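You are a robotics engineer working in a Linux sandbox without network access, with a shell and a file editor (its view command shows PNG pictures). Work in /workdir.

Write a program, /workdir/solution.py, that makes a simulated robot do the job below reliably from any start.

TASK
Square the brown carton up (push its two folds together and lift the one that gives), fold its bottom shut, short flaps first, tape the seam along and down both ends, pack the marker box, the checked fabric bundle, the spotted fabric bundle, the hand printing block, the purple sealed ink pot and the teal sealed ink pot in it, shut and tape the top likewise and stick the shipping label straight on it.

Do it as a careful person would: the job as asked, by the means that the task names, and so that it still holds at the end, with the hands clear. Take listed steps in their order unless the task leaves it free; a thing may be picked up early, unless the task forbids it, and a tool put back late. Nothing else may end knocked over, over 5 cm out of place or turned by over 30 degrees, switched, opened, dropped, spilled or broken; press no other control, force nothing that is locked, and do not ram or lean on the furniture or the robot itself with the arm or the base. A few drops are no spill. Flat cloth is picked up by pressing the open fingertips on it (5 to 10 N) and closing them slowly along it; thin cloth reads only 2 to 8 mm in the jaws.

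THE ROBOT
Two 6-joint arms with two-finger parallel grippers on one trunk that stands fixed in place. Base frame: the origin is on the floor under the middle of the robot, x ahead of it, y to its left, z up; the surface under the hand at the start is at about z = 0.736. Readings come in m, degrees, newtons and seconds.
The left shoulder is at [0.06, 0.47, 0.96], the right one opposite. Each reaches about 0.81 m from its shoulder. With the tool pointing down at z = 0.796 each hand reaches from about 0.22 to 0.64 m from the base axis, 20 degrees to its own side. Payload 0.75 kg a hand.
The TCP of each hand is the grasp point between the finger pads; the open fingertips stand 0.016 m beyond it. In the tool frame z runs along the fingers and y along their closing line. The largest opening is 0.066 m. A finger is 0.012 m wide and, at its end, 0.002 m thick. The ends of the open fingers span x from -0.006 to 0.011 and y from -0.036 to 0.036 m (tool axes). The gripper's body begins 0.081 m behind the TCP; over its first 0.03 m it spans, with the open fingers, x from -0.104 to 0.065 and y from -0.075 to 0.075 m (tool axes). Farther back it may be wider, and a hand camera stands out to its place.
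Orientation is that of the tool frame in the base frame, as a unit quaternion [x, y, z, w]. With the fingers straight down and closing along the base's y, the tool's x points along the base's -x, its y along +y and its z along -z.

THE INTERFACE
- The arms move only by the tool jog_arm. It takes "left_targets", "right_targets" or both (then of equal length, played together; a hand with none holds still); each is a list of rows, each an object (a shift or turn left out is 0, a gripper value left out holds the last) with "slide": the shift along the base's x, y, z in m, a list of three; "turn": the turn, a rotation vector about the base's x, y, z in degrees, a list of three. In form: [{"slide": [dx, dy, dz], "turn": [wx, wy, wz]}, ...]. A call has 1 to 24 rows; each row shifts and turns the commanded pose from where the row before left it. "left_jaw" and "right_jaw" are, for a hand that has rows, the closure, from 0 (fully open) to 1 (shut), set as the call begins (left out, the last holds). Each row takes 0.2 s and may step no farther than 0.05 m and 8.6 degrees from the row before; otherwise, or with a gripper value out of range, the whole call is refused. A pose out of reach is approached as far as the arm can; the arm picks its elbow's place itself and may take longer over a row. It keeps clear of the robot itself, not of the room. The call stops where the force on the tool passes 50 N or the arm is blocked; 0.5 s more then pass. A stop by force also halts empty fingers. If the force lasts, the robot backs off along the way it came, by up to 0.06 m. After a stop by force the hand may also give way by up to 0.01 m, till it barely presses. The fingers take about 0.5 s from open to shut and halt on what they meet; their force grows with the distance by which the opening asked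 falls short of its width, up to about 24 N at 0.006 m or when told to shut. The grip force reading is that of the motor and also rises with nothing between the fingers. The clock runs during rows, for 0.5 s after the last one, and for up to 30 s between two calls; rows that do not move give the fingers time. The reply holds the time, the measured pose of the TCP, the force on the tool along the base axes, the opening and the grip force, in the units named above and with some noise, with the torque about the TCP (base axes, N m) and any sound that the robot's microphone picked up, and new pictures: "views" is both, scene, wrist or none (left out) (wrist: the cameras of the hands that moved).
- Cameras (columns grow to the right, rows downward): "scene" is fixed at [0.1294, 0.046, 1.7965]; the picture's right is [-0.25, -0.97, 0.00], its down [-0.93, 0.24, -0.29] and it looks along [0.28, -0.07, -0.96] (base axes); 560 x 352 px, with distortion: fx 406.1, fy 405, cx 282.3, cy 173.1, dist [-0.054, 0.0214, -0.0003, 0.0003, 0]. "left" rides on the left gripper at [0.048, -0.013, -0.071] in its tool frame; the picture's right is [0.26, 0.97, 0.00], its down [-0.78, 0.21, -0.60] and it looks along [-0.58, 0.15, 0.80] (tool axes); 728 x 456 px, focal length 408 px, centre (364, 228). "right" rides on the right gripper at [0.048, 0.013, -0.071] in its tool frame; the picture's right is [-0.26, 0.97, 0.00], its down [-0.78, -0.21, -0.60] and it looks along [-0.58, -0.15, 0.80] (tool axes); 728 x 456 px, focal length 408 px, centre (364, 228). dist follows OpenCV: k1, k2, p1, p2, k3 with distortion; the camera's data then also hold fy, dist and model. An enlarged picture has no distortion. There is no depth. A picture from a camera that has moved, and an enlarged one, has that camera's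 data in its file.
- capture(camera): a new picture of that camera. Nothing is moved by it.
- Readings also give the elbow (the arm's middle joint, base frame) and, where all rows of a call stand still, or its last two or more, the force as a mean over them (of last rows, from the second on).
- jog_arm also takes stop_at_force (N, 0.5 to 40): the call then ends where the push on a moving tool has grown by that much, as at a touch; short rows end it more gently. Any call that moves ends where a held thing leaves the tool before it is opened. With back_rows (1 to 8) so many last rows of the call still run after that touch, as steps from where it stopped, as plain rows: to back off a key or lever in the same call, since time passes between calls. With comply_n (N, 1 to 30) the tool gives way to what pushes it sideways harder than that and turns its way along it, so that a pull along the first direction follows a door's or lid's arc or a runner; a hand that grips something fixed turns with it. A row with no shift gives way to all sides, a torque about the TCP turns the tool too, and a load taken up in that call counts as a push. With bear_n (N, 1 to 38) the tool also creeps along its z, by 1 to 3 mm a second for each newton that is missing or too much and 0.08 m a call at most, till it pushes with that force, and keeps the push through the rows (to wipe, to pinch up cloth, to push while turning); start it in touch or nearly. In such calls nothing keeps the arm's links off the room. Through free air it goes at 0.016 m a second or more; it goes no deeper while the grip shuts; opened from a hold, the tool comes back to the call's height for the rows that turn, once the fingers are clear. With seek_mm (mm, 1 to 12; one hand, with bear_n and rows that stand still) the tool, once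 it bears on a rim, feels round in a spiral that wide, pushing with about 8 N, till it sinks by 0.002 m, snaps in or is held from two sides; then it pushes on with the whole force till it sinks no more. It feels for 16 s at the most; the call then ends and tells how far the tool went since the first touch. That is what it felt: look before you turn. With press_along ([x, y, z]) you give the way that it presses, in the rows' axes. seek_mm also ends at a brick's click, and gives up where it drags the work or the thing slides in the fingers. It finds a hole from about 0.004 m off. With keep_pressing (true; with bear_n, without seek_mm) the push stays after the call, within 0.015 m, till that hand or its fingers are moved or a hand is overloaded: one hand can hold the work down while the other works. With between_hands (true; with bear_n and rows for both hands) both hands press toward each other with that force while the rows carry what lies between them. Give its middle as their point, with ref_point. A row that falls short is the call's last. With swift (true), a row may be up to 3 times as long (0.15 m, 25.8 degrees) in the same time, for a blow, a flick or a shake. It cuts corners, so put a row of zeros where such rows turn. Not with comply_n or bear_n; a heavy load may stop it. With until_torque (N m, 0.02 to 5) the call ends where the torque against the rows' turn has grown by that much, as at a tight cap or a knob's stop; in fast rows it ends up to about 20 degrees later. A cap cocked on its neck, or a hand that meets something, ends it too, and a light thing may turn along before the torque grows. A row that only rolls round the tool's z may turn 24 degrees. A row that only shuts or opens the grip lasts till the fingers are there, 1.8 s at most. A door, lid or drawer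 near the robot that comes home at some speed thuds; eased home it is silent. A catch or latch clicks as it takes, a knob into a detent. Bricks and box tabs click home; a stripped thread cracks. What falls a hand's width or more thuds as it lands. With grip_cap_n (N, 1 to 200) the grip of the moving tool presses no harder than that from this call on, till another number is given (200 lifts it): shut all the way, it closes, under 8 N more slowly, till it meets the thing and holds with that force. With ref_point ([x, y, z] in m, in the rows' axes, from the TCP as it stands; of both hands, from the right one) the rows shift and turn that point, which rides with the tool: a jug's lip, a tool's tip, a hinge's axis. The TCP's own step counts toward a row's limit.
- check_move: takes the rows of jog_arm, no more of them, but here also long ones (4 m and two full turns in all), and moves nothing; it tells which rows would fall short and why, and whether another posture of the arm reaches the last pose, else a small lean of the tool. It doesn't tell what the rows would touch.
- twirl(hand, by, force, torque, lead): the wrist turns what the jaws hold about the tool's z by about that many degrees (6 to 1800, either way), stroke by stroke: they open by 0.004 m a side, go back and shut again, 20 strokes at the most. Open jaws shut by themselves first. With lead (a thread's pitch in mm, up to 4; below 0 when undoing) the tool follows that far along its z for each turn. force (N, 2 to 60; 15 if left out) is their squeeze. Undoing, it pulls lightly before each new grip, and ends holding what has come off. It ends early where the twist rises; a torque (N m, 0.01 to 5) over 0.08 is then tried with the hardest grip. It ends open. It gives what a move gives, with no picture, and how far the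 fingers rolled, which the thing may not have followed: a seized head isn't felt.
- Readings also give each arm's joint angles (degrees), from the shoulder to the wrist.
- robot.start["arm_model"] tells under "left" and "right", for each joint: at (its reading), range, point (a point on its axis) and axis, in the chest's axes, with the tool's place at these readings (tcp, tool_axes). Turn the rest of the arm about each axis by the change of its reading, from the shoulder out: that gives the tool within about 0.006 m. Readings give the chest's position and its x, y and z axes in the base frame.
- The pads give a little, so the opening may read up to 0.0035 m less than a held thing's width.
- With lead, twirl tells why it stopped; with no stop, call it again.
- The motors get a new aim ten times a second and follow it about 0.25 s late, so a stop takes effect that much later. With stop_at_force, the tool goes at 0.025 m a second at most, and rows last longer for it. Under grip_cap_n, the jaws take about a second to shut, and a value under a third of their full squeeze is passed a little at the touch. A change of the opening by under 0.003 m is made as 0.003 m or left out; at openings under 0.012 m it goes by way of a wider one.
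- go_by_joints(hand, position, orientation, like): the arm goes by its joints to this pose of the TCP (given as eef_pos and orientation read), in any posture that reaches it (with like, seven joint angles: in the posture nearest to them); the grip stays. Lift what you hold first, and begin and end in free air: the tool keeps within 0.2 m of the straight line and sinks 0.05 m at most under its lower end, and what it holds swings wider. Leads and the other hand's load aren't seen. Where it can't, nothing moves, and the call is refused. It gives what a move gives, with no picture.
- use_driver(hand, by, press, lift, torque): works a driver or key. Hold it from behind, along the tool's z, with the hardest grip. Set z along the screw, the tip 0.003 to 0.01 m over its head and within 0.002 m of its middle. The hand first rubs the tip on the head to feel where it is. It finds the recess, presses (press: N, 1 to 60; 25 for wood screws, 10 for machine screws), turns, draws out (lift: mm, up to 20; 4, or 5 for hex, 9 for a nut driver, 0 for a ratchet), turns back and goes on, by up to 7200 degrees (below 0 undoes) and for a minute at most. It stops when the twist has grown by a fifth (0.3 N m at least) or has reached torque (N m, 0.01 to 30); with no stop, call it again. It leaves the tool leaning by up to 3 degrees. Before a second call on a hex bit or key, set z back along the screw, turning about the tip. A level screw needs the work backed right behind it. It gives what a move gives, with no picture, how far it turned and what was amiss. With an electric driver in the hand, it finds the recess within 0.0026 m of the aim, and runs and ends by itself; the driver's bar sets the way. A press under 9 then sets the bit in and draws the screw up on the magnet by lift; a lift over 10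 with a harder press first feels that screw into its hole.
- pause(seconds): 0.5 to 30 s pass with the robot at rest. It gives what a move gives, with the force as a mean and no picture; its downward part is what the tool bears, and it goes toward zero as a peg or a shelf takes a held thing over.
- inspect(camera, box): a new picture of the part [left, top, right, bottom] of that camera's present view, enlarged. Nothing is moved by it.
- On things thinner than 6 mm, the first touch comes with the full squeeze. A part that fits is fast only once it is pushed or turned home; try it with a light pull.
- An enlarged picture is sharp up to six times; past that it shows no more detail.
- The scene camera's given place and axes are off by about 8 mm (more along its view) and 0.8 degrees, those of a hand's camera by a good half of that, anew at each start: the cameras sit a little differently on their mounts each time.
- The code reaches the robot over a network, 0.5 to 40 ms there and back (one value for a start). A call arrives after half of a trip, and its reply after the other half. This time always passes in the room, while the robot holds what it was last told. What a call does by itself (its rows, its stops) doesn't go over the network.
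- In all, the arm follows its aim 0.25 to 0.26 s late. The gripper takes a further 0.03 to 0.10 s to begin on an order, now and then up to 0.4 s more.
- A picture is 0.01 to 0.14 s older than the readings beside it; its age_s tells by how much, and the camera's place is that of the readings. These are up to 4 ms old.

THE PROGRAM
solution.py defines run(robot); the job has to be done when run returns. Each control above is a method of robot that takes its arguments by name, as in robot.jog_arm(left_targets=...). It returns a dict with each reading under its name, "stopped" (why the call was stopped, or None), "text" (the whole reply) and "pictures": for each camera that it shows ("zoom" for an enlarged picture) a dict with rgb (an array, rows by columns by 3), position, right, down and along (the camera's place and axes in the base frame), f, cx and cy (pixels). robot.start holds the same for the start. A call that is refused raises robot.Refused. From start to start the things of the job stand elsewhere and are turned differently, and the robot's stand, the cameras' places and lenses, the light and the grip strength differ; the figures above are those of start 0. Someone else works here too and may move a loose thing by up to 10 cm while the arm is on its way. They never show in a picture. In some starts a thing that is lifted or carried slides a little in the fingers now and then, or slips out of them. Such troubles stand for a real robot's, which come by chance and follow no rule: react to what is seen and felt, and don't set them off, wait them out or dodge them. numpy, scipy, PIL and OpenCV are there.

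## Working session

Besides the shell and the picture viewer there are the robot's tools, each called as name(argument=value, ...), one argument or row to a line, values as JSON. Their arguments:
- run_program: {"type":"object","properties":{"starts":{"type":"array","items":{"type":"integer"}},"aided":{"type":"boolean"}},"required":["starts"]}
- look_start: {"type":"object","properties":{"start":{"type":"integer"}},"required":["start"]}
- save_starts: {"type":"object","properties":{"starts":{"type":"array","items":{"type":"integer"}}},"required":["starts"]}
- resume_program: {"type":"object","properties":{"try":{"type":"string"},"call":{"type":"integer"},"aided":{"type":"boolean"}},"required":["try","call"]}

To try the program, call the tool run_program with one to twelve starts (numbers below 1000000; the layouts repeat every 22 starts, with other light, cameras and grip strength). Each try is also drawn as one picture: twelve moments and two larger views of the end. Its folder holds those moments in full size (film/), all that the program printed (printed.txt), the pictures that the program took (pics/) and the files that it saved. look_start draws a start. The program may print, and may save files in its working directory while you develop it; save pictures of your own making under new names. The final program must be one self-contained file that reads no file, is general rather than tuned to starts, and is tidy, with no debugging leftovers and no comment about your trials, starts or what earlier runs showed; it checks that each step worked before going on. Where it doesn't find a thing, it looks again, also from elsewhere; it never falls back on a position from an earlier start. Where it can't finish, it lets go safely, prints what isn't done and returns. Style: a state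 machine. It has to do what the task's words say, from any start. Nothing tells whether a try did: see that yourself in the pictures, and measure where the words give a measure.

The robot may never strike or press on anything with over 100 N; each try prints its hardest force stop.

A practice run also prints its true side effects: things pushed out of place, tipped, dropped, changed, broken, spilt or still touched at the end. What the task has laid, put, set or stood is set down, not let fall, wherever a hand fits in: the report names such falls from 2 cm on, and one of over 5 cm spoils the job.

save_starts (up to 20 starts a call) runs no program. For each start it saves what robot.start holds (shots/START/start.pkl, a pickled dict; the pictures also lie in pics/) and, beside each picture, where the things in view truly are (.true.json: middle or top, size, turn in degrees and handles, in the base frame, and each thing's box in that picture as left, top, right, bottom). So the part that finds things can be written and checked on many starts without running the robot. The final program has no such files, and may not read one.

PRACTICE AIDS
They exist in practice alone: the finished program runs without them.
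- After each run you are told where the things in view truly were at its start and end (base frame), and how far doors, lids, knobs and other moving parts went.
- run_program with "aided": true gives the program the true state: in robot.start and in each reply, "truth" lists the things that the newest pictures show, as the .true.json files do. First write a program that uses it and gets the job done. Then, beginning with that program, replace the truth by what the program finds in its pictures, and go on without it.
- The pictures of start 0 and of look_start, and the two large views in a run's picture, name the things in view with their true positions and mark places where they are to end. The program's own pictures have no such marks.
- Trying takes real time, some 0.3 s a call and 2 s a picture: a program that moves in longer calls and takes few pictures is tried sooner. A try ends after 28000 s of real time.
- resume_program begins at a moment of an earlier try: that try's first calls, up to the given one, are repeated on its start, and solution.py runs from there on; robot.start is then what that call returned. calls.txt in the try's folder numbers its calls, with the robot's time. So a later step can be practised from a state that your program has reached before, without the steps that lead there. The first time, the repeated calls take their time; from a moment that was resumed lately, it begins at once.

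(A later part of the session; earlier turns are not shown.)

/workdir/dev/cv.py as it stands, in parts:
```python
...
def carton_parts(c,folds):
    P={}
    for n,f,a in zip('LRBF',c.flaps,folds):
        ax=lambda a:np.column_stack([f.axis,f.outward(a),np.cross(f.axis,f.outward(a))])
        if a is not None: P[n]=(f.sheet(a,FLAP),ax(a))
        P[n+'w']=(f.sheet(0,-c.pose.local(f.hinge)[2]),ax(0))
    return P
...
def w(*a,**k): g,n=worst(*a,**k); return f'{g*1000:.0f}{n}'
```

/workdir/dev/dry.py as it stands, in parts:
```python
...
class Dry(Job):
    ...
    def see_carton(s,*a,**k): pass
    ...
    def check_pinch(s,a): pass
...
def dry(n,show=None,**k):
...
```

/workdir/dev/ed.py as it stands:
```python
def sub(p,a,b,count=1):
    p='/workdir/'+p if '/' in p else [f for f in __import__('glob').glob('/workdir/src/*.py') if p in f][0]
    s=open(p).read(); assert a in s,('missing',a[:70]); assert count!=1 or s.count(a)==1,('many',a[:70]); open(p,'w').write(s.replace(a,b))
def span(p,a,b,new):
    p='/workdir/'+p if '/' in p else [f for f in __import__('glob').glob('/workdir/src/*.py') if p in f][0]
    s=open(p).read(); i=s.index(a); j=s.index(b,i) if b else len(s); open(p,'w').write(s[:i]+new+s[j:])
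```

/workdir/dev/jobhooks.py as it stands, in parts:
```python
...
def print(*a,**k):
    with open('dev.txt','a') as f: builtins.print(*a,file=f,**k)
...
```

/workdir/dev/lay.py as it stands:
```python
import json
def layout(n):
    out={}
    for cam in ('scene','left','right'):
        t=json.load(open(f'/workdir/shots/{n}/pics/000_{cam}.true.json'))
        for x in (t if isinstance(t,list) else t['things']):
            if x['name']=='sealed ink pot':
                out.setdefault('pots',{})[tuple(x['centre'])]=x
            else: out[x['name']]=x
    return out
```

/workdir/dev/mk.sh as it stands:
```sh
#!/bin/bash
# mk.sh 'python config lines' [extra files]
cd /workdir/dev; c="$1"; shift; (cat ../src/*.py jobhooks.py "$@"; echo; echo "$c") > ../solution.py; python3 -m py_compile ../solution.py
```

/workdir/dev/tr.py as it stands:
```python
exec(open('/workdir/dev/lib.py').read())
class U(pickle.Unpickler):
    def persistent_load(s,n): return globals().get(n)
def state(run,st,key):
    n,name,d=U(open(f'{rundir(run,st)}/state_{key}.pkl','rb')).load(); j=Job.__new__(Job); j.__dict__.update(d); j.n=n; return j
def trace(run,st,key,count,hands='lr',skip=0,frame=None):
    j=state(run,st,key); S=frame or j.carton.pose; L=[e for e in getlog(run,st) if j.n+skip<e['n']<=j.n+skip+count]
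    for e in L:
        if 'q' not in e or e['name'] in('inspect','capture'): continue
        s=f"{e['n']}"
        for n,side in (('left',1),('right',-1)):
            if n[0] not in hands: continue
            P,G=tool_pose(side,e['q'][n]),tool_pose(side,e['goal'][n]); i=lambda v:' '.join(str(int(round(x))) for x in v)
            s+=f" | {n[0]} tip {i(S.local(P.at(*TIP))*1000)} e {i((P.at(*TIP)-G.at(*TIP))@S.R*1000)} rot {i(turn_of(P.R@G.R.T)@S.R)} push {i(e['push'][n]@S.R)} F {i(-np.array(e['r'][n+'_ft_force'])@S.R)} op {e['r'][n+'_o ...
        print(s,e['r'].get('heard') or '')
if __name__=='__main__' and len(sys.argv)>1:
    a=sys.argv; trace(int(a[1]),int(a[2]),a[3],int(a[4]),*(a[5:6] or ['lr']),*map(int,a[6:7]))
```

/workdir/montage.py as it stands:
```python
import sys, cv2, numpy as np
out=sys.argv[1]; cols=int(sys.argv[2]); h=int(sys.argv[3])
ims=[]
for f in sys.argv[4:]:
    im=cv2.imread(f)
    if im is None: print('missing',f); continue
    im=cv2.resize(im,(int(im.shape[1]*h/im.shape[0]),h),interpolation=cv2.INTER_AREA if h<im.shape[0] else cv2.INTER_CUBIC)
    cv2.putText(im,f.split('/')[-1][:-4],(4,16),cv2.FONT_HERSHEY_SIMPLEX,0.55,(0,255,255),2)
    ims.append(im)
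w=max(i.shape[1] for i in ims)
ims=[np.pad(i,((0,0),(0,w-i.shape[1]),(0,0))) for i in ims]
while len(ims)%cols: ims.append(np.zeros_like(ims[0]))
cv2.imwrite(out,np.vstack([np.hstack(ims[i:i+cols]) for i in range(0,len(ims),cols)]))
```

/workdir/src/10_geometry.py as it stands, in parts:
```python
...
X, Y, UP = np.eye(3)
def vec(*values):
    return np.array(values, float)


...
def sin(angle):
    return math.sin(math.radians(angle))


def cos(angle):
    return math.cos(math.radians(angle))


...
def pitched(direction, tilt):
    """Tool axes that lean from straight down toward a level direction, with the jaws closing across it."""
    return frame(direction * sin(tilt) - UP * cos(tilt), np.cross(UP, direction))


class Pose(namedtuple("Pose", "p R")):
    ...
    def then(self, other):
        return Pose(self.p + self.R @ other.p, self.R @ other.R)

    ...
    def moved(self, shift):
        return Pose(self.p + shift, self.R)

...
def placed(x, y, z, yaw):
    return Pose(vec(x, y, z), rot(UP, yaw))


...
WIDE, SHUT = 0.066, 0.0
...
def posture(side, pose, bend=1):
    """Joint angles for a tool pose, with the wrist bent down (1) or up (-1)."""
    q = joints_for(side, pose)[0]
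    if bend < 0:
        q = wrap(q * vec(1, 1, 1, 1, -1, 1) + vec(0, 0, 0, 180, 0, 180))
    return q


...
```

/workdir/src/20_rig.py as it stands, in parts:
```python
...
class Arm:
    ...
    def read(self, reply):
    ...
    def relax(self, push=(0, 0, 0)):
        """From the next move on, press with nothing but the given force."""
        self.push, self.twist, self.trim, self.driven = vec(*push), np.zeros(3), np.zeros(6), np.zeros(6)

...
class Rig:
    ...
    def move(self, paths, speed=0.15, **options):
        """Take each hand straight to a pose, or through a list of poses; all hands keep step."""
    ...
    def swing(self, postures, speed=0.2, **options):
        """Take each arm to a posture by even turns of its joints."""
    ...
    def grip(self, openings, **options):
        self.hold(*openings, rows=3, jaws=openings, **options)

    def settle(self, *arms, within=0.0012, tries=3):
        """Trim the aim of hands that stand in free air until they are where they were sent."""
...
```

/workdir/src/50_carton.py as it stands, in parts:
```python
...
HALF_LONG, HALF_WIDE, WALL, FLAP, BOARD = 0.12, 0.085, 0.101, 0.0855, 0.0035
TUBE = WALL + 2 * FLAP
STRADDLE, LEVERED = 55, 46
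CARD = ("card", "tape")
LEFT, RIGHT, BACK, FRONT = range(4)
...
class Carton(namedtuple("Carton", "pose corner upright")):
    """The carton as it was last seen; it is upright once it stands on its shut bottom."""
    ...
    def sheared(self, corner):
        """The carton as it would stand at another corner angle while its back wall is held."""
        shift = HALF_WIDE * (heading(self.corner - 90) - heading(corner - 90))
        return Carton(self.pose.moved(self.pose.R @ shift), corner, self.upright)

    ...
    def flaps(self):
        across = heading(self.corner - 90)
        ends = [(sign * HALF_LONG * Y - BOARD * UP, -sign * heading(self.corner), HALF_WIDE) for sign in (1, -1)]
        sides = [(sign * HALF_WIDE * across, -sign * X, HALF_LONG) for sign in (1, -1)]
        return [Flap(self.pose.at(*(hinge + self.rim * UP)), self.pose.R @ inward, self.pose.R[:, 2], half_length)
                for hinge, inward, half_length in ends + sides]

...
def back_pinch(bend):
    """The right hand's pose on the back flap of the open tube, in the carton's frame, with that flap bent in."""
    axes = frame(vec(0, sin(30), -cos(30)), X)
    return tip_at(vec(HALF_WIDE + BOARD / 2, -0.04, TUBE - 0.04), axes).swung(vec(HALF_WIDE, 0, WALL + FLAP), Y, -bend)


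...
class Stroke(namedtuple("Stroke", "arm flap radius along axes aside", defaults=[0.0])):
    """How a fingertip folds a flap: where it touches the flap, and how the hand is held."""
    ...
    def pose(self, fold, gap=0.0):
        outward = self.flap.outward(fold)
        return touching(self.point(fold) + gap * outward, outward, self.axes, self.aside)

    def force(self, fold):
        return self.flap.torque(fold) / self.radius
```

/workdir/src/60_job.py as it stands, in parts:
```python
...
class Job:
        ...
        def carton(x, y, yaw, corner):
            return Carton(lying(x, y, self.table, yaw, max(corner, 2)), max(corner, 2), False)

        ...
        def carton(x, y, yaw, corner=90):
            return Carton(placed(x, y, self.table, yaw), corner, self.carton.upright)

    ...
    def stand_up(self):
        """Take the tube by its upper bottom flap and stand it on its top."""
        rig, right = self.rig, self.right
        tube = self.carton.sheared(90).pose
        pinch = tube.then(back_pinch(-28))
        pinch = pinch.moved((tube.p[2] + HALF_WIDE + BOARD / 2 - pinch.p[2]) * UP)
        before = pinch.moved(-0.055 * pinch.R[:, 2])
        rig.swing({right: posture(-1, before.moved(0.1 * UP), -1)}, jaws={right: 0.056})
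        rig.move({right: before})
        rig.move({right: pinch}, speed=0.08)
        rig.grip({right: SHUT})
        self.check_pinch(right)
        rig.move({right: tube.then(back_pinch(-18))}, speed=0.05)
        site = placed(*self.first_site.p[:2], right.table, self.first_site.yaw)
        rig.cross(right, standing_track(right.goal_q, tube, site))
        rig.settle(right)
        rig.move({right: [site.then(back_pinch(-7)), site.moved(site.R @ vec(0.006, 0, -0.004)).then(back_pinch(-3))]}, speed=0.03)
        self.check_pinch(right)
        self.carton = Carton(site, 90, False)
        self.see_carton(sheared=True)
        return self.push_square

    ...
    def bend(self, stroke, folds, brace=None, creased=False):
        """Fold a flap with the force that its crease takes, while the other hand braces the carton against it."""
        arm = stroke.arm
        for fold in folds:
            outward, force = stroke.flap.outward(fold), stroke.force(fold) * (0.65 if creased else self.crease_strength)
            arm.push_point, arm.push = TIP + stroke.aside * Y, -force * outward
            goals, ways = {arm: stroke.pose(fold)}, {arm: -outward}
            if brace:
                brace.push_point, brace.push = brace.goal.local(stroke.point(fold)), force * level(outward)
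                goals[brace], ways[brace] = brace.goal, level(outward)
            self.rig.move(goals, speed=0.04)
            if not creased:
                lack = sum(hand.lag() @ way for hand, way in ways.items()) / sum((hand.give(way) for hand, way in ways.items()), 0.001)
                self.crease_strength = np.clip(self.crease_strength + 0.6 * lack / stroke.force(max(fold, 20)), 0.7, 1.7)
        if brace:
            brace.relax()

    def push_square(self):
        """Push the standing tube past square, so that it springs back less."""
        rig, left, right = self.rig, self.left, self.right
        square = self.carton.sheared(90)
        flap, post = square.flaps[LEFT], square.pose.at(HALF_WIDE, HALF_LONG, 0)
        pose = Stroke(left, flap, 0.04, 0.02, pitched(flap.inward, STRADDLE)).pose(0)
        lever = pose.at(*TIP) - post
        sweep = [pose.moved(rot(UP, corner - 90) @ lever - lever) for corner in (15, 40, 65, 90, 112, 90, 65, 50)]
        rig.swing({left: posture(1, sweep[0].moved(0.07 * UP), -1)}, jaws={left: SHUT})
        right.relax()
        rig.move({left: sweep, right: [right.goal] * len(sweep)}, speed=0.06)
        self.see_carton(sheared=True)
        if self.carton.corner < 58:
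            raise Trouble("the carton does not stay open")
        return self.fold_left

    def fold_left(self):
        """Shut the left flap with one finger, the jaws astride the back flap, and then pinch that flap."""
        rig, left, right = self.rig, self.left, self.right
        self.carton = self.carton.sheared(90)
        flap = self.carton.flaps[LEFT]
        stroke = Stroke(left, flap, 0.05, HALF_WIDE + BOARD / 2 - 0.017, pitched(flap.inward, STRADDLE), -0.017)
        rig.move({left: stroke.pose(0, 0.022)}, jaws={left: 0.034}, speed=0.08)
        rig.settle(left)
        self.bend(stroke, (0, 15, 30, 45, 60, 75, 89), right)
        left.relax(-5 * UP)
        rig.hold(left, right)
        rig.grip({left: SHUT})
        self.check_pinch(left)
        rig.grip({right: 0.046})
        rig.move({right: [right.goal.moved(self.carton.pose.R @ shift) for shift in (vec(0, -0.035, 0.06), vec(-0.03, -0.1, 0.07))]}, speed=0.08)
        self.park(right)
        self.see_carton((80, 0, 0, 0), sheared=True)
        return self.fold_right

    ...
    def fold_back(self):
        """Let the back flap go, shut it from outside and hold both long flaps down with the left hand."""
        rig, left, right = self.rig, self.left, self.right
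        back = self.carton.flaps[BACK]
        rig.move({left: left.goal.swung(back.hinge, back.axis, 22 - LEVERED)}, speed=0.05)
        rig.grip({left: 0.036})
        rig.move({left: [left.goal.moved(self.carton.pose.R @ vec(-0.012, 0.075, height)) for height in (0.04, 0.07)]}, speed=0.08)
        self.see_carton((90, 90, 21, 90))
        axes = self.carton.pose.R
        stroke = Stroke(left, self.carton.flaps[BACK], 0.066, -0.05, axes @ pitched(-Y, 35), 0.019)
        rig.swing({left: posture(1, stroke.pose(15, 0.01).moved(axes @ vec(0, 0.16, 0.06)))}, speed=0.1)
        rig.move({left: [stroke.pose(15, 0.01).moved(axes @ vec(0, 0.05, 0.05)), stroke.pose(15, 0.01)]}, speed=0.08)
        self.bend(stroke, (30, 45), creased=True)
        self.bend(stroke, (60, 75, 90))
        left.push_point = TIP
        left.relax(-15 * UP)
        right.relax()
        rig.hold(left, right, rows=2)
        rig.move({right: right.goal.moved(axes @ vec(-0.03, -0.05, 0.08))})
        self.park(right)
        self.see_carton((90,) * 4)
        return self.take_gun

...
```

```bash
cd /workdir; python3 montage.py tmp/m.png 3 330 runs/075_start3/s115* runs/075_start3/s137* runs/075_start3/s148* runs/075_start17/s114* runs/075_start17/s121* runs/075_start17/s136*; python3 dev/tr.py 75 3 fold_left 26; python3 dev/tr.py 75 17 fold_left 12
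```

```text
123 | l tip 79 114 233 e 0 1 0 rot 0 0 0 push 0 0 0 F 12 -4 0 op 34.1 | r tip 81 -71 234 e 1 -1 5 rot 0 -1 0 push 0 0 0 F -6 -4 -5 op 2.6 
124 | l tip 85 98 233 e 6 7 0 rot 0 0 1 push 0 0 0 F 11 -7 0 op 34.1 | r tip 81 -71 234 e 1 -1 5 rot 0 -1 0 push 0 0 0 F -6 -3 -4 op 2.6 
125 | l tip 84 83 231 e 5 6 -2 rot 0 0 1 push 0 -6 -2 F 11 -13 0 op 34.1 | r tip 81 -71 234 e 1 -1 5 rot 0 -1 0 push 0 6 0 F -6 1 -4 op 2.6 
126 | l tip 87 71 224 e 8 8 -5 rot 0 0 1 push 0 -7 -4 F 11 -15 -2 op 33.9 | r tip 81 -70 234 e 1 0 5 rot 0 -1 0 push 0 7 0 F 5 13 2 op 2.6 
127 | l tip 87 61 217 e 8 8 -4 rot 0 1 1 push 0 -7 -7 F 7 -14 -7 op 33.9 | r tip 81 -70 234 e 1 0 5 rot 0 -1 0 push 0 7 0 F 0 6 -2 op 2.6 
128 | l tip 88 53 208 e 9 9 -5 rot 0 0 1 push 0 -5 -9 F 9 -12 -8 op 33.8 | r tip 80 -70 234 e 0 0 5 rot 0 -1 0 push 0 5 0 F -4 4 -4 op 2.6 
129 | l tip 88 47 198 e 9 9 -5 rot 0 0 1 push 0 -3 -10 F -2 -5 -11 op 33.8 | r tip 80 -70 234 e 0 0 5 rot 0 -1 0 push 0 3 0 F -4 0 -2 op 2.6 
130 | l tip 75 34 179 e -4 -1 -13 rot 1 0 -1 push 0 0 -9 F -1 1 -7 op 34.1 | r tip 80 -70 234 e 0 0 5 rot 0 -1 0 push 0 0 0 F 5 3 0 op 2.6 
131 | l tip 76 35 180 e -3 0 -13 rot 1 0 -1 push 0 0 -5 F -8 5 1 op 34.1 | r tip 80 -70 234 e 0 0 5 rot 0 -1 0 push 0 0 0 F -3 0 -3 op 2.6 
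132 | l tip 76 36 180 e -3 1 -12 rot 1 0 -1 push 0 0 -5 F 1 0 0 op 2.6 | r tip 79 -69 234 e -1 1 5 rot 0 -1 0 push 0 0 0 F -3 -1 -1 op 2.6 
133 | l tip 76 36 180 e -3 1 -12 rot 1 0 -1 push 0 0 -5 F 1 0 0 op 2.6 | r tip 79 -69 234 e -1 1 5 rot 0 0 0 push 0 0 0 F -3 -2 -3 op 46.3 
134 | l tip 76 36 180 e -3 1 -13 rot 1 0 -1 push 0 0 -5 F 1 0 0 op 2.7 | r tip 53 -168 300 e 2 2 1 rot 0 0 0 push 0 0 0 F -13 -6 -2 op 46.3 
135 | l tip 76 36 180 e -3 1 -13 rot 1 0 -1 push 0 0 -5 F 0 0 1 op 2.7 | r tip -145 -503 343 e -1 2 1 rot 0 0 0 push 0 0 0 F -5 1 -5 op 46.3 
138 | l tip 76 36 180 e -3 1 -13 rot 1 0 0 push 0 0 -5 F 1 0 -1 op 2.9 | r tip -30 -172 312 e -1 1 -1 rot 0 0 0 push 0 0 0 F 0 2 -3 op 0.0 
139 | l tip 76 36 180 e -3 1 -13 rot 1 0 -1 push 0 0 -5 F 2 1 0 op 2.9 | r tip -29 -156 243 e -1 0 0 rot 0 0 0 push 0 0 0 F 6 4 0 op 0.0 
140 | l tip 76 35 181 e -3 0 -11 rot 1 1 0 push 0 -4 0 F -4 -1 4 op 2.9 | r tip -27 -136 241 e 0 0 -1 rot 0 0 0 push 0 4 -1 F 7 10 -2 op 0.0 
141 | l tip 76 35 181 e -3 0 -11 rot 1 1 0 push 0 -5 0 F -11 3 4 op 2.9 | r tip -25 -122 235 e 1 -2 -2 rot 0 0 0 push 0 5 -3 F 6 10 -3 op 0.0 
142 | l tip 77 35 181 e -2 1 -11 rot 1 1 0 push 0 -4 0 F -13 5 4 op 2.9 | r tip -24 -110 226 e 2 -2 -3 rot 0 0 0 push 0 4 -4 F 5 9 -5 op 0.0 
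143 | l tip 77 36 180 e -2 1 -12 rot 1 1 0 push 0 -3 0 F 2 -3 6 op 2.9 | r tip -23 -101 213 e 2 -2 -6 rot 0 0 0 push 0 3 -5 F 5 10 -4 op 0.0 
144 | l tip 77 37 181 e -2 2 -12 rot 1 1 0 push 0 -1 0 F -3 1 4 op 2.9 | r tip -27 -90 201 e -2 1 -5 rot 0 0 0 push 0 1 -5 F 5 5 -6 op 0.0 
145 | l tip 77 37 181 e -2 2 -12 rot 1 1 0 push 0 0 0 F -6 4 5 op 2.9 | r tip -24 -87 195 e 0 1 1 rot 0 0 0 push 0 0 -4 F 5 4 -10 op 0.0 
146 | l tip 75 37 183 e -2 3 -10 rot 1 2 0 push 0 0 -6 F -13 8 1 op 5.9 | r tip -25 -86 192 e -1 1 -2 rot 0 0 0 push 0 0 -4 F 1 1 -5 op 0.0 
147 | l tip 91 54 212 e 17 19 20 rot -1 1 4 push 0 0 -6 F 0 -9 -28 op 8.1 | r tip -26 -81 203 e -1 6 9 rot 1 0 0 push 0 0 -4 F 4 4 -16 op 0.0 
122 | l tip 80 115 233 e 0 0 0 rot 0 0 0 push 0 0 0 F 13 -7 0 op 34.0 | r tip 80 -70 237 e 5 -7 8 rot 0 -1 0 push 0 0 0 F -2 4 -7 op 2.6 
123 | l tip 85 98 234 e 5 5 1 rot 0 0 1 push 0 0 0 F 14 -10 1 op 34.0 | r tip 80 -70 237 e 5 -7 8 rot 0 -1 0 push 0 0 0 F -1 3 -6 op 2.6 
124 | l tip 84 80 232 e 4 2 -1 rot 0 0 0 push 0 -6 -2 F 13 -14 1 op 33.7 | r tip 81 -69 237 e 5 -6 9 rot 1 -1 0 push 0 6 0 F -1 10 -8 op 3.0 
125 | l tip 85 67 227 e 6 3 -1 rot 0 0 1 push 0 -8 -5 F 10 -14 -3 op 33.7 | r tip 81 -69 237 e 6 -5 9 rot 1 -1 0 push 0 8 0 F -6 8 -10 op 3.0 
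126 | l tip 86 58 219 e 6 4 -2 rot 0 1 2 push 0 -8 -8 F 8 -14 -9 op 33.7 | r tip 81 -68 237 e 6 -5 9 rot 1 -1 0 push 0 8 0 F -9 6 -8 op 3.3 
127 | l tip 89 55 217 e 10 9 4 rot 0 0 2 push 0 -6 -10 F 11 -18 -15 op 34.4 | r tip 82 -70 236 e 7 -7 7 rot 0 -1 -1 push 0 6 0 F -1 9 -3 op 3.3 
128 | l tip 92 51 216 e 12 11 13 rot -1 0 1 push 0 -3 -11 F 11 -17 -21 op 34.4 | r tip 83 -74 233 e 8 -11 5 rot 0 -1 -1 push 0 3 0 F -3 7 -2 op 3.0 
129 | l tip 94 48 215 e 14 12 22 rot -2 0 2 push 0 0 -9 F 11 -16 -24 op 34.8 | r tip 84 -77 231 e 9 -13 3 rot 0 -1 -1 push 0 0 0 F -2 5 -1 op 3.0 
130 | l tip 94 48 214 e 14 12 22 rot -2 0 2 push 0 0 -5 F -9 0 -17 op 34.4 | r tip 84 -77 231 e 9 -13 3 rot 0 -1 -1 push 0 0 0 F 4 8 0 op 3.0 
131 | l tip 87 42 214 e 7 6 22 rot -1 0 1 push 0 0 -5 F -9 2 -18 op 3.3 | r tip 87 -81 231 e 12 -18 2 rot -1 0 -2 push 0 0 0 F 3 9 -1 op 3.0 
132 | l tip 87 42 214 e 8 6 22 rot -2 0 1 push 0 0 -5 F -9 1 -16 op 3.3 | r tip 87 -82 230 e 12 -18 2 rot -1 -1 -2 push 0 0 0 F -2 -2 0 op 46.6 
133 | l tip 87 42 214 e 8 6 22 rot -2 0 1 push 0 0 -5 F -8 1 -16 op 3.3 | r tip 44 -163 299 e -1 1 1 rot 0 0 0 push 0 0 0 F -12 -5 -2 op 46.6 
```

View /workdir/tmp/m.png

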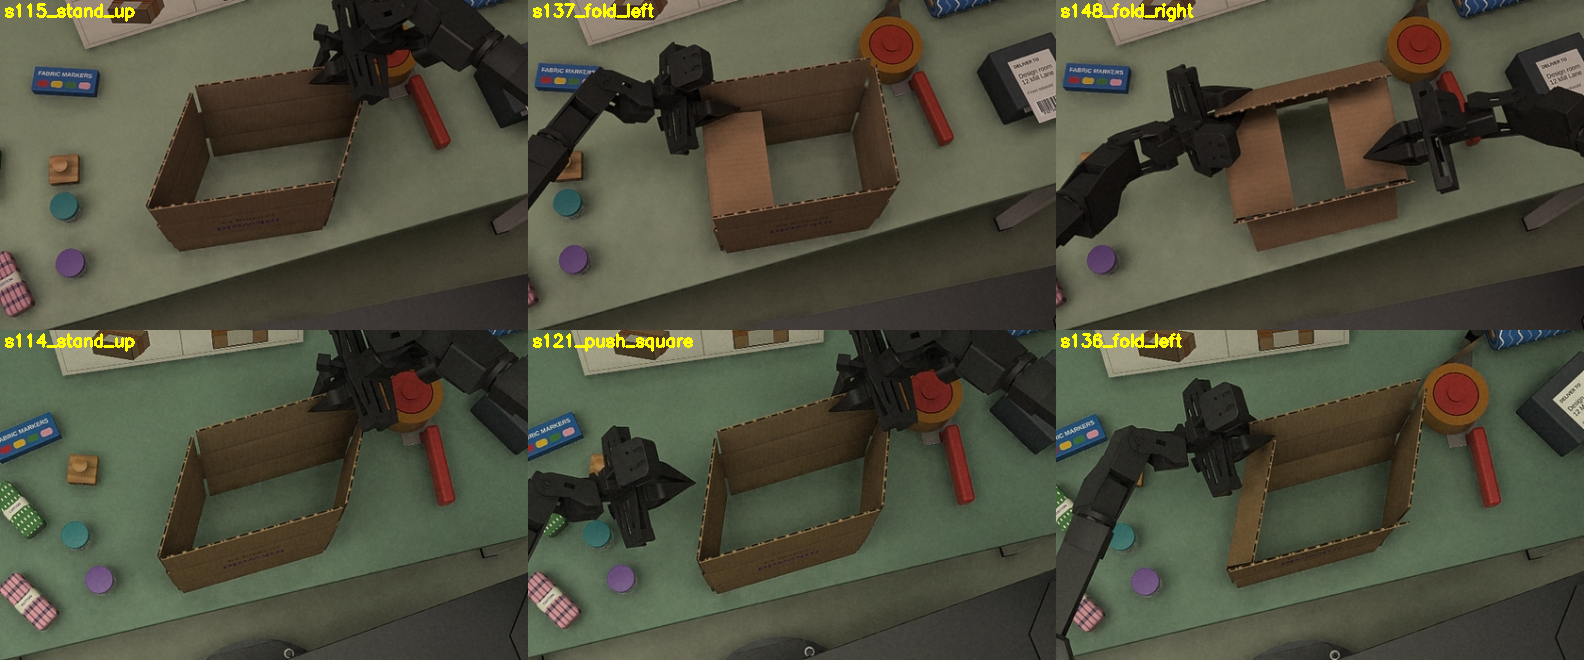

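```bash
cd /workdir; cat > tmp/a.py <<'E'
exec(open('/workdir/dev/cv.py').read())
for site in ((0.385,-0.045),(0.42,-0.12)):
  c=Carton(placed(*site,0.736,-4),90,False); f=c.flaps[LEFT]
  for pitch,r in ((64,0.066),(60,0.062)):
    for fold in (0,15,30,45,60,75,90,97):
        row=[]
        for a in (0.01,0.015,0.02,0.025,0.03):
            s=Stroke(None,f,r,HALF_WIDE-a,pitched(f.inward,pitch),0.03)
            row.append(w(s.pose(fold),0.06,carton_parts(c,(fold,0,0,0)),ignore=('fL',)))
        print(pitch,r,fold,row,posture(1,s.pose(fold),-1).round())
E
python3 tmp/a.py; cat dev/dry.py
```

```text
64 0.066 0 ['18f+B', '19f+B', '21f+B', '24f+B', '27f+B'] [  28.   20.   98. -105.  -58.   72.]
64 0.066 15 ['-0f+B', '4f+B', '8f+B', '13f+B', '17f+B'] [  30.   21.   96. -104.  -56.   73.]
64 0.066 30 ['-9f+B', '-4f+B', '0f+B', '5f+B', '10f+B'] [  32.   23.   95. -104.  -54.   74.]
64 0.066 45 ['-14f+B', '-11f+B', '-6f+B', '-1f+B', '4f+B'] [  34.   25.   94. -103.  -53.   73.]
64 0.066 60 ['-14f+B', '-12f+B', '-7f+B', '-2f+B', '3f+B'] [  35.   27.   93. -101.  -52.   72.]
64 0.066 75 ['-14f+B', '-12f+B', '-7f+B', '-2f+B', '3f+B'] [  36.   29.   92. -100.  -51.   70.]
64 0.066 90 ['-14f+B', '-12f+B', '-7f+B', '-2f+B', '3f+B'] [ 36.  31.  92. -98. -50.  68.]
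64 0.066 97 ['-14f+B', '-12f+B', '-7f+B', '-2f+B', '3f+B'] [ 36.  31.  93. -97. -50.  66.]
60 0.062 0 ['17f+B', '18f+B', '20f+B', '23f+B', '26f+B'] [  29.   19.   97. -110.  -57.   77.]
60 0.062 15 ['-0f+B', '4f+B', '8f+B', '12f+B', '17f+B'] [  31.   21.   95. -110.  -55.   78.]
60 0.062 30 ['-9f+B', '-4f+B', '0f+B', '5f+B', '9f+B'] [  33.   22.   93. -110.  -53.   79.]
60 0.062 45 ['-13f+B', '-10f+B', '-6f+B', '-1f+B', '4f+B'] [  34.   24.   92. -109.  -52.   79.]
60 0.062 60 ['-14f+B', '-12f+B', '-7f+B', '-2f+B', '3f+B'] [  35.   26.   91. -108.  -51.   78.]
60 0.062 75 ['-13f+B', '-12f+B', '-7f+B', '-2f+B', '3f+B'] [  36.   28.   91. -106.  -50.   76.]
60 0.062 90 ['-14f+B', '-12f+B', '-7f+B', '-2f+B', '3f+B'] [  37.   30.   91. -105.  -49.   74.]
60 0.062 97 ['-14f+B', '-12f+B', '-7f+B', '-2f+B', '3f+B'] [  37.   30.   92. -104.  -49.   72.]
64 0.066 0 ['18f+B', '19f+B', '21f+B', '24f+B', '27f+B'] [  34.   32.   78. -108.  -55.   83.]
64 0.066 15 ['-0f+B', '4f+B', '8f+B', '13f+B', '17f+B'] [  36.   34.   75. -109.  -54.   85.]
64 0.066 30 ['-9f+B', '-4f+B', '0f+B', '5f+B', '10f+B'] [  37.   36.   72. -109.  -53.   86.]
64 0.066 45 ['-13f+B', '-11f+B', '-6f+B', '-1f+B', '4f+B'] [  39.   38.   70. -109.  -52.   87.]
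64 0.066 60 ['-14f+B', '-12f+B', '-7f+B', '-2f+B', '3f+B'] [  40.   40.   69. -109.  -50.   86.]
64 0.066 75 ['-14f+B', '-12f+B', '-7f+B', '-2f+B', '3f+B'] [  40.   42.   68. -108.  -50.   85.]
64 0.066 90 ['-14f+B', '-12f+B', '-7f+B', '-2f+B', '3f+B'] [  41.   44.   68. -106.  -49.   83.]
64 0.066 97 ['-14f+B', '-12f+B', '-7f+B', '-2f+B', '3f+B'] [  41.   45.   68. -105.  -48.   82.]
60 0.062 0 ['17f+B', '18f+B', '20f+B', '23f+B', '26f+B'] [  35.   32.   76. -114.  -55.   88.]
60 0.062 15 ['-0f+B', '4f+B', '8f+B', '12f+B', '17f+B'] [  36.   34.   73. -115.  -54.   90.]
60 0.062 30 ['-9f+B', '-4f+B', '0f+B', '5f+B', '9f+B'] [  38.   36.   70. -116.  -53.   92.]
60 0.062 45 ['-14f+B', '-10f+B', '-6f+B', '-1f+B', '4f+B'] [  39.   38.   68. -116.  -52.   92.]
60 0.062 60 ['-14f+B', '-12f+B', '-7f+B', '-2f+B', '3f+B'] [  40.   40.   67. -115.  -51.   92.]
60 0.062 75 ['-14f+B', '-12f+B', '-7f+B', '-2f+B', '3f+B'] [  41.   42.   66. -115.  -50.   91.]
60 0.062 90 ['-14f+B', '-12f+B', '-7f+B', '-2f+B', '3f+B'] [  41.   43.   66. -113.  -49.   90.]
60 0.062 97 ['-14f+B', '-12f+B', '-7f+B', '-2f+B', '3f+B'] [  41.   44.   66. -113.  -49.   89.]
exec(open('/workdir/dev/lib.py').read());exec(open('/workdir/dev/lay.py').read())
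class DryRig(Rig):
    def __init__(s):
        s.left,s.right=s.arms=Arm('left',1),Arm('right',-1); s.trace=[]; s.reply={}; s.time=0
        for a in s.arms: a.read_q=PARKED.copy(); a.reading=a.pose; a.rest(); a.opening=WIDE
    def play(s,tracks,jaws=None,**o):
        for a,op in (jaws or {}).items(): a.opening=op
        n=len(next(iter(tracks.values()))); s.time+=0.2*n+0.5
        for i in range(n):
            for a,t in tracks.items():
                jump=np.abs(t[i]-a.goal_q).max(); a.goal_q=a.read_q=np.array(t[i]); s.trace.append((a.side,a.goal_q,jump,s.left.goal_q,s.right.goal_q,a.opening))
    def go_by_joints(s,a,q): a.goal_q=a.read_q=np.array(q); s.time+=2
    def heard(s,x): return True
    def look(s,a): pass
    def overlook(s,*a): pass
class Dry(Job):
    def __init__(s,n,edge=0.27,gun=None):
        global Rig
        keep=Rig; Rig=lambda r:DryRig(); Job.__init__(s,None); Rig=keep
        l=s.l=layout(n); c=l['brown carton']; s.table=s.left.table=s.right.table=c['foot_top_z'][0]; yaw=c['yaw']+90
        m=np.array(c['centre'])-heading(yaw+90)*HALF_WIDE; s.carton=Carton(lying(*m[:2],s.table,yaw,2),2,False); G=pickle.load(open("/workdir/tmp/guns.pkl","rb"))[n]; s.edge=placed(*G["edge"]); s.gunp=gun or placed(*(G["gun"] or (0.68,-0.32,0.76,6)))
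    def find(s,thing,arm,height=0.0):
        if thing.pose: return
        if thing is s.gun: thing.pose=s.gunp or placed(0.604,-0.381,s.table+height,4); return
        t=s.l.get(thing.name) or sorted(s.l['pots'].values(),key=lambda x:x['centre'][0])[-('teal' in thing.name)]
        thing.pose=placed(*t['centre'][:2],s.table+height,wrap(t['yaw']+90*('marker' not in thing.name),thing.period))
    def confirm(s,*a): pass
    def see_lying_carton(s,middle,yaw,corner): s.carton=Carton(lying(*middle[:2],s.table,yaw,corner),corner,False)
    def see_carton(s,*a,**k): pass
    def see_flat_carton(s): pass
    def squeeze(s,st,*a):
        Job.squeeze(s,st,*a); c=(st[-1]+(2,))[2]; return math.sqrt(0.24**2+0.17**2+2*0.24*0.17*cos(c))
    def feel_table(s,p): pass
    def check_pinch(s,a): pass
    def check_gun(s): pass
    def report(s,name):
        o=f'{name:14s} t={s.rig.time:.0f}'
        for side in (1,-1):
            T=[t for t in s.rig.trace if t[0]==side]
            if T:
                Q=np.array([t[1] for t in T]); W=np.array([linkage(side,q)[2][3] for q in Q]); m=min((Q-JOINT_RANGE[:,0]).min(),(JOINT_RANGE[:,1]-Q).min()); low=W[W[:,0]<0.2]
                o+=f" | {'LR'[side<0]} q2 {Q[:,2].min():.0f} q4 {Q[np.abs(Q[:,4]).argmin(),4]:.0f} rng {m:.0f} jump {max(t[2] for t in T):.0f}"+(f" wrist {low[low[:,2].argmin()].round(2)}" if len(low) and low[:,2].min()<0.98 else '')
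        s.rig.trace=[]; return o
def dry(n,show=None,**k):
    j=Dry(n,**k); state=j.take_stock
    while state:
        name=state.__name__
        try: state=state()
        except Trouble as e: print(n,name,'TROUBLE',e); state=None
        r=j.report(name)
        if show is None or name in show: print(n,r)
    return j
```

```bash
cd /workdir; cat > tmp/e.py <<'E'
exec(open('/workdir/dev/ed.py').read())
span('60_job','    def push_square(self):','        rig.grip({right: 0.046})','''    def crease_left(self):
        """Fold the left flap once with both fingers: they push the tube square, and the flap then keeps it so."""
        rig, left, right = self.rig, self.left, self.right
        slant = 0.08 * cos(self.carton.corner) / sin(self.carton.corner)
        self.carton = self.carton.sheared(90)
        flap = self.carton.flaps[LEFT]
        stroke = Stroke(left, flap, 0.066, HALF_WIDE - 0.017, pitched(flap.inward, 64), 0.03)
        before = stroke.pose(0, 0.02 + abs(slant))
        rig.swing({left: posture(1, before.moved(0.07 * UP), -1)}, jaws={left: 0.06})
        right.relax()
        rig.move({left: [before, stroke.pose(0, 0.004)], right: [right.goal] * 2}, speed=0.07)
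        self.bend(stroke, (8, 20), right)
        self.bend(stroke._replace(along=HALF_WIDE - 0.028), (40, 58, 75, 90), right)
        left.relax()
        rig.move({left: [stroke._replace(along=HALF_WIDE - 0.028).pose(*place) for place in ((60, 0), (30, 0), (0, 0.02))],
                  right: [right.goal] * 3}, speed=0.07)
        self.see_carton((CREASED, 0, 0, 0), sheared=True)
        return self.fold_left

    def fold_left(self):
        """Shut the left flap with one finger, the jaws astride the back flap, and then pinch that flap."""
        rig, left, right = self.rig, self.left, self.right
        self.carton = self.carton.sheared(90)
        flap = self.carton.flaps[LEFT]
        stroke = Stroke(left, flap, 0.05, HALF_WIDE + BOARD / 2 - 0.02, pitched(flap.inward, STRADDLE), -0.02)
        rig.move({left: stroke.pose(0, 0.02)}, jaws={left: 0.04}, speed=0.08)
        rig.settle(left)
        rig.move({left: [stroke.pose(0), stroke.pose(35)]}, speed=0.06)
        self.bend(stroke, (60, 79), creased=True)
        rig.grip({left: SHUT})
        self.check_pinch(left)
''')
sub('60_job','return self.push_square','return self.crease_left')
sub('50_carton','STRADDLE, LEVERED = 55, 46','STRADDLE, LEVERED, CREASED = 55, 46, 46')
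sub('60_job','stroke.force(fold) * (0.65 if creased else self.crease_strength)','stroke.force(fold) * self.crease_strength\n            if creased:\n                force *= np.interp(fold, [CREASED, 90], [0, 1])')
sub('60_job','[site.then(back_pinch(-7)), site.moved(site.R @ vec(0.006, 0, -0.004)).then(back_pinch(-3))]','[site.moved(height * UP).then(back_pinch(0)) for height in (0.008, -0.002)]')
sub('60_job','''        self.bend(stroke, (30, 45), creased=True)
        self.bend(stroke, (60, 75, 90))''','''        self.bend(stroke, (45, 60, 75, 90))''')
E
python3 tmp/e.py; dev/mk.sh "SNAPS='all'"; cat > tmp/a.py <<'E'
exec(open('/workdir/dev/dry.py').read())
dry(3)
E
python3 tmp/a.py
```

```text
3 take_stock     t=0
along -5.551115123125783e-17 span 0.4099393753773334
3 line_up        t=13 | L q2 75 q4 42 rng 24 jump 5 | R q2 87 q4 34 rng 29 jump 4
2 0 0.0; 5 0 0.3; 7 0 0.7; 10 0 1.5; 14 0 2.9; 18 0 4.8; 22 0 7.3; span 0.21377558326431956
3 square_up      t=40 | L q2 95 q4 41 rng 26 jump 4 | R q2 87 q4 45 rng 26 jump 4
3 stand_up       t=63 | R q2 62 q4 12 rng 26 jump 9 wrist [ 0.18 -0.19  0.91]
3 crease_left    t=82 | L q2 90 q4 14 rng 26 jump 6 | R q2 73 q4 64 rng 44 jump 0
3 fold_left      t=95 | L q2 73 q4 -56 rng 34 jump 5 | R q2 70 q4 64 rng 26 jump 8
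3 fold_right     t=116 | L q2 73 q4 -28 rng 34 jump 5 | R q2 113 q4 47 rng 28 jump 5
3 carry_over     t=132 | L q2 101 q4 -17 rng 45 jump 7 | R q2 61 q4 44 rng 23 jump 6
3 fold_front     t=143 | L q2 107 q4 -49 rng 48 jump 0 | R q2 78 q4 45 rng 29 jump 4
3 fold_back      t=168 | L q2 82 q4 -16 rng 46 jump 7 | R q2 95 q4 45 rng 26 jump 5
3 take_gun       t=191 | R q2 70 q4 -13 rng 26 jump 8
5 5 5 
3 tape_near_end  t=198 | R q2 71 q4 39 rng 27 jump 2
5 5 5 5 5 5 5 
5 5 5 5 5 
3 tape_seam      t=228 | L q2 83 q4 34 rng 46 jump 7 | R q2 76 q4 7 rng 7 jump 5
5 5 5 
cut True
3 tape_far_end   t=243 | R q2 56 q4 -49 rng 20 jump 3
3 put_gun_back   t=265 | L q2 91 q4 55 rng 26 jump 3 | R q2 62 q4 13 rng 22 jump 8
```

run_program(
  starts=[3,17,1],
  aided=true,
)

```text
start 3: the program ran to its end; ended at 118 s after 96 calls; force stops 1, the hardest at 62 N; side effects: none; picture: runs/076_start3/film.png
truly, at the start (base frame, m): brown carton middle [0.456, 0.062, 0.742], turned -102.0 degrees; marker box middle [0.657, 0.293, 0.751], turned -104.0 degrees; brown carton inside top [0.412, 0.071, 0.829], turned -102.0 degrees; checked fabric bundle middle [0.325, 0.412, 0.757], turned -70.0 degrees; spotted fabric bundle middle [0.51, 0.44, 0.757], turned -100.0 degrees; hand printing block middle [0.497, 0.31, 0.762], turned -96.0 degrees; sealed ink pot middle [0.335, 0.31, 0.761], turned -51.0 degrees; sealed ink pot middle [0.427, 0.311, 0.761], turned -79.0 degrees; shipping label middle [0.462, -0.485, 0.816], turned -81.0 degrees; brown carton back bottom flap middle [0.33, -0.085, 0.752], turned to 0.0 degrees (shut 90.0, open 0.0); brown carton back wall middle [0.421, -0.104, 0.752], turned to 178.0 degrees (shut 90.0, open 0.0); brown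 carton front bottom flap middle [0.364, 0.081, 0.742], turned to 0.0 degrees (shut 90.0, open 0.0); brown carton left bottom flap middle [0.375, 0.115, 0.749], turned to 0.0 degrees (shut 90.0, open 0.0); brown carton left wall middle [0.463, 0.097, 0.749], turned to 2.0 degrees (shut 90.0, open 0.0); brown carton back top flap middle [0.513, -0.123, 0.752], turned to 0.0 degrees (shut 90.0, open 0.0); brown carton front top flap middle [0.548, 0.043, 0.742], turned to 0.0 degrees (shut 90.0, open 0.0)
truly, at the end (base frame, m): brown carton middle [0.444, 0.063, 0.743], turned -89.0 degrees; marker box middle [0.657, 0.293, 0.751], turned -104.0 degrees; checked fabric bundle middle [0.325, 0.412, 0.757], turned -70.0 degrees; spotted fabric bundle middle [0.51, 0.44, 0.757], turned -100.0 degrees; hand printing block middle [0.497, 0.31, 0.762], turned -96.0 degrees; sealed ink pot middle [0.335, 0.31, 0.761], turned -51.0 degrees; sealed ink pot middle [0.427, 0.311, 0.761], turned -79.0 degrees; shipping label middle [0.462, -0.485, 0.816], turned -81.0 degrees; brown carton left wall middle [0.442, 0.154, 0.824], turned to 68.8 degrees (shut 90.0, open 0.0); brown carton right wall middle [0.446, -0.089, 0.823], turned to 68.8 degrees (shut 90.0, open 0.0); brown carton left top flap middle [0.532, 0.156, 0.825], turned to 0.1 degrees (shut 90.0, open 0.0); brown carton right top flap middle [0.536, -0.088, 0.823], turned to -0.0 degrees (shut 90.0, open 0.0); brown carton back wall middle [0.444, 0.002, 0.905], turned to 111.2 degrees (shut 90.0, open 0.0); brown carton left bottom flap middle [0.352, 0.153, 0.824], turned to 0.1 degrees (shut 90.0, open 0.0); brown carton right bottom flap middle [0.356, -0.091, 0.822], turned to -0.1 degrees (shut 90.0,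 open 0.0); brown carton back top flap middle [0.538, 0.003, 0.905], turned to 0.1 degrees (shut 90.0, open 0.0)
truly, parts that move: brown carton back bottom flap turns from 90 (shut) to 0 (open) degrees: 0 at the start, 0 to 0 on the way, 0 at the end; brown carton back wall turns from 90 (shut) to 0 (open) degrees: 178 at the start, 46.7 to 178 on the way, 111.2 at the end; brown carton front bottom flap turns from 90 (shut) to 0 (open) degrees: 0 at the start, 0 to 0 on the way, 0 at the end; brown carton left bottom flap turns from 90 (shut) to 0 (open) degrees: 0 at the start, 0 to 0.1 on the way, 0.1 at the end; brown carton left wall turns from 90 (shut) to 0 (open) degrees: 2 at the start, 2 to 133.3 on the way, 68.8 at the end; brown carton back top flap turns from 90 (shut) to 0 (open) degrees: 0 at the start, 0 to 0.1 on the way, 0.1 at the end; brown carton front top flap turns from 90 (shut) to 0 (open) degrees: 0 at the start, 0 to 0 on the way, 0 at the end; brown carton right top flap turns from 90 (shut) to 0 (open) degrees: -0 at the start, -0.1 to -0 on the way, -0 at the end

start 17: the program ran to its end; ended at 171 s after 126 calls; force stops 0; side effects: kit carton back bottom is still touched; picture: runs/076_start17/film.png
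truly, at the start (base frame, m): brown carton middle [0.421, -0.04, 0.736], turned -84.0 degrees; marker box middle [0.666, 0.229, 0.744], turned -85.0 degrees; brown carton inside top [0.377, -0.045, 0.823], turned -84.0 degrees; checked fabric bundle middle [0.398, 0.3, 0.75], turned -62.0 degrees; spotted fabric bundle middle [0.549, 0.275, 0.75], turned -67.0 degrees; hand printing block middle [0.58, 0.154, 0.756], turned -113.0 degrees; sealed ink pot middle [0.391, 0.181, 0.755], turned -66.0 degrees; sealed ink pot middle [0.472, 0.196, 0.755], turned -102.0 degrees; shipping label middle [0.41, -0.586, 0.809], turned -67.0 degrees; brown carton front bottom flap middle [0.328, -0.051, 0.736], turned to 0.0 degrees (shut 90.0, open 0.0); brown carton left bottom flap middle [0.328, -0.015, 0.743], turned to 0.0 degrees (shut 90.0, open 0.0); brown carton back bottom flap middle [0.347, -0.22, 0.746], turned to 0.0 degrees (shut 90.0, open 0.0); brown carton left wall middle [0.418, -0.005, 0.743], turned to 2.0 degrees (shut 90.0, open 0.0); brown carton back wall middle [0.44, -0.209, 0.746], turned to 178.0 degrees (shut 90.0, open 0.0); brown carton left top flap middle [0.507, 0.004, 0.743], turned to 0.0 degrees (shut 90.0, open 0.0); brown carton front top flap middle [0.515, -0.03, 0.736], turned to 0.0 degrees (shut 90.0, open 0.0)
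truly, at the end (base frame, m): brown carton middle [0.301, -0.074, 0.871], turned -92.0 degrees; marker box middle [0.666, 0.229, 0.744], turned -85.0 degrees; brown carton inside top [0.388, -0.077, 0.916], turned -92.0 degrees; checked fabric bundle middle [0.398, 0.3, 0.75], turned -62.0 degrees; spotted fabric bundle middle [0.549, 0.275, 0.75], turned -67.0 degrees; hand printing block middle [0.58, 0.154, 0.756], turned -113.0 degrees; sealed ink pot middle [0.391, 0.181, 0.755], turned -66.0 degrees; sealed ink pot middle [0.472, 0.196, 0.755], turned -102.0 degrees; shipping label middle [0.41, -0.586, 0.809], turned -67.0 degrees; brown carton back bottom flap middle [0.465, -0.133, 0.965], turned to -0.8 degrees (shut 90.0, open 0.0); brown carton left bottom flap middle [0.382, 0.0, 0.956], turned to 27.3 degrees (shut 90.0, open 0.0); brown carton right bottom flap middle [0.377, -0.225, 0.962], turned to 0.0 degrees (shut 90.0, open 0.0); brown carton back wall middle [0.464, -0.133, 0.871], turned to 107.9 degrees (shut 90.0, open 0.0); brown carton left wall middle [0.389, 0.018, 0.871], turned to 72.1 degrees (shut 90.0, open 0.0); brown carton right wall middle [0.377, -0.225, 0.872], turned to 72.1 degrees (shut 90.0, open 0.0); brown carton front bottom flap middle [0.291, -0.073, 0.964], turned to -13.6 degrees (shut 90.0, open 0.0)
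truly, parts that move: brown carton front bottom flap turns from 90 (shut) to 0 (open) degrees: 0 at the start, -31.6 to 0 on the way, -13.6 at the end; brown carton left bottom flap turns from 90 (shut) to 0 (open) degrees: 0 at the start, 0 to 56.7 on the way, 27.3 at the end; brown carton back bottom flap turns from 90 (shut) to 0 (open) degrees: 0 at the start, -14.9 to 0 on the way, -0.8 at the end; brown carton left wall turns from 90 (shut) to 0 (open) degrees: 2 at the start, 2 to 123.2 on the way, 72.1 at the end; brown carton back wall turns from 90 (shut) to 0 (open) degrees: 178 at the start, 56.8 to 178 on the way, 107.9 at the end; brown carton left top flap turns from 90 (shut) to 0 (open) degrees: 0 at the start, 0 to 0.1 on the way, 0.1 at the end; brown carton front top flap turns from 90 (shut) to 0 (open) degrees: 0 at the start, 0 to 0.1 on the way, 0.1 at the end; brown carton back top flap turns from 90 (shut) to 0 (open) degrees: 0 at the start, -0.4 to 0 on the way, -0.4 at the end

start 1: the program ran to its end; ended at 118 s after 97 calls; force stops 1, the hardest at 50 N; side effects: none; picture: runs/076_start1/film.png
truly, at the start (base frame, m): brown carton middle [0.454, 0.067, 0.736], turned -85.0 degrees; marker box middle [0.611, 0.305, 0.744], turned -89.0 degrees; brown carton inside top [0.41, 0.064, 0.822], turned -85.0 degrees; checked fabric bundle middle [0.352, 0.35, 0.75], turned -80.0 degrees; spotted fabric bundle middle [0.496, 0.361, 0.75], turned -80.0 degrees; hand printing block middle [0.514, 0.263, 0.755], turned -77.0 degrees; sealed ink pot middle [0.335, 0.248, 0.754], turned -65.0 degrees; sealed ink pot middle [0.424, 0.255, 0.754], turned -65.0 degrees; shipping label middle [0.492, -0.471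, 0.809], turned -85.0 degrees; brown carton back bottom flap middle [0.374, -0.11, 0.745], turned to 0.0 degrees (shut 90.0, open 0.0); brown carton back wall middle [0.468, -0.102, 0.745], turned to 178.0 degrees (shut 90.0, open 0.0); brown carton front bottom flap middle [0.361, 0.06, 0.736], turned to 0.0 degrees (shut 90.0, open 0.0); brown carton left bottom flap middle [0.362, 0.095, 0.743], turned to 0.0 degrees (shut 90.0, open 0.0); brown carton left wall middle [0.452, 0.102, 0.743], turned to 2.0 degrees (shut 90.0, open 0.0); brown carton back top flap middle [0.561, -0.095, 0.745], turned to 0.0 degrees (shut 90.0, open 0.0); tissue paper pack middle [0.536, 0.56, 0.749], turned -83.0 degrees
truly, at the end (base frame, m): brown carton middle [0.451, 0.011, 0.736], turned -88.0 degrees; marker box middle [0.611, 0.305, 0.744], turned -89.0 degrees; checked fabric bundle middle [0.352, 0.35, 0.75], turned -80.0 degrees; spotted fabric bundle middle [0.496, 0.361, 0.75], turned -80.0 degrees; hand printing block middle [0.514, 0.263, 0.755], turned -77.0 degrees; sealed ink pot middle [0.335, 0.248, 0.754], turned -65.0 degrees; sealed ink pot middle [0.424, 0.255, 0.754], turned -65.0 degrees; shipping label middle [0.492, -0.471, 0.809], turned -85.0 degrees; brown carton left wall middle [0.448, 0.105, 0.819], turned to 71.0 degrees (shut 90.0, open 0.0); brown carton right wall middle [0.455, -0.138, 0.817], turned to 71.0 degrees (shut 90.0, open 0.0); brown carton left top flap middle [0.538, 0.108, 0.819], turned to 0.0 degrees (shut 90.0, open 0.0); brown carton back wall middle [0.452, -0.044, 0.9], turned to 109.0 degrees (shut 90.0, open 0.0); brown carton right bottom flap middle [0.365, -0.141, 0.817], turned to -0.0 degrees (shut 90.0, open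 0.0); brown carton right top flap middle [0.545, -0.136, 0.817], turned to 0.1 degrees (shut 90.0, open 0.0); brown carton left bottom flap middle [0.358, 0.103, 0.819], turned to 0.0 degrees (shut 90.0, open 0.0); brown carton back bottom flap middle [0.358, -0.047, 0.9], turned to 0.2 degrees (shut 90.0, open 0.0)
truly, parts that move: brown carton back bottom flap turns from 90 (shut) to 0 (open) degrees: 0 at the start, 0 to 0.2 on the way, 0.2 at the end; brown carton back wall turns from 90 (shut) to 0 (open) degrees: 178 at the start, 45.6 to 178 on the way, 109 at the end; brown carton front bottom flap turns from 90 (shut) to 0 (open) degrees: 0 at the start, 0 to 0 on the way, -0 at the end; brown carton left bottom flap turns from 90 (shut) to 0 (open) degrees: 0 at the start, 0 to 0 on the way, 0 at the end; brown carton left wall turns from 90 (shut) to 0 (open) degrees: 2 at the start, 2 to 134.4 on the way, 71 at the end; brown carton back top flap turns from 90 (shut) to 0 (open) degrees: 0 at the start, 0 to 0 on the way, 0 at the end; brown carton front top flap turns from 90 (shut) to 0 (open) degrees: 0 at the start, 0 to 0 on the way, 0 at the end; brown carton left top flap turns from 90 (shut) to 0 (open) degrees: 0 at the start, 0 to 0 on the way, 0 at the end
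```

```bash
cd /workdir; cat > dev/from.sh <<'E'
#!/bin/bash
# from.sh key : dev.txt of the last run from that state on
cd /workdir; n=$(ls runs | sort | tail -1 | cut -d_ -f1); for d in runs/${n}_*; do echo "--- $d"; if grep -q "^== [0-9]* $1 " $d/dev.txt; then sed -n "/^== [0-9]* $1 /,\$p" $d/dev.txt; else tail -5 $d/dev.txt; fi | grep -v '^ *$' | sed 's/  */ /g' | cut -c1-220; done
E
chmod +x dev/from.sh; dev/from.sh stand_up
```

```text
--- runs/076_start1
96 STOPPED stopped in row 16 (right hand): the force on the tool passed its limit at 50 N (the readings are fro
96 NOTE heard: thud
square_up: stopped in row 16 (right hand): the force on the tool passed its limit at 50 N (the readings are from after the stop); the commanded pose is now the measured one
end 97
--- runs/076_start17
== 97 stand_up t=125 k=1.25
 card 0.87 table 0.027 112 seen [ 0.397 -0.095] -5 th 65/66 err [ 2. -1. -3.] 0.2 t90 
== 113 crease_left t=150 k=1.25
 card 0.79 table 0.116 125 seen [ 0.382 -0.108] -3 th 74/74 err [ 1. 0. -3.] -1.0 t90 lb27 fb-14
crease_left: the carton is not as it should be
 lb27 fb-14
end 126
--- runs/076_start3
2 0 0.1; 5 0 0.0; 7 0 0.5; 10 0 1.5; 14 0 3.0; 18 0 5.2; 22 0 7.5; span 0.17976246335697094
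95 STOPPED stopped in row 22 (right hand): the force on the tool passed its limit at 62 N (the readings are fro
square_up: stopped in row 22 (right hand): the force on the tool passed its limit at 62 N (the readings are from after the stop); the commanded pose is now the measured one
end 96
```

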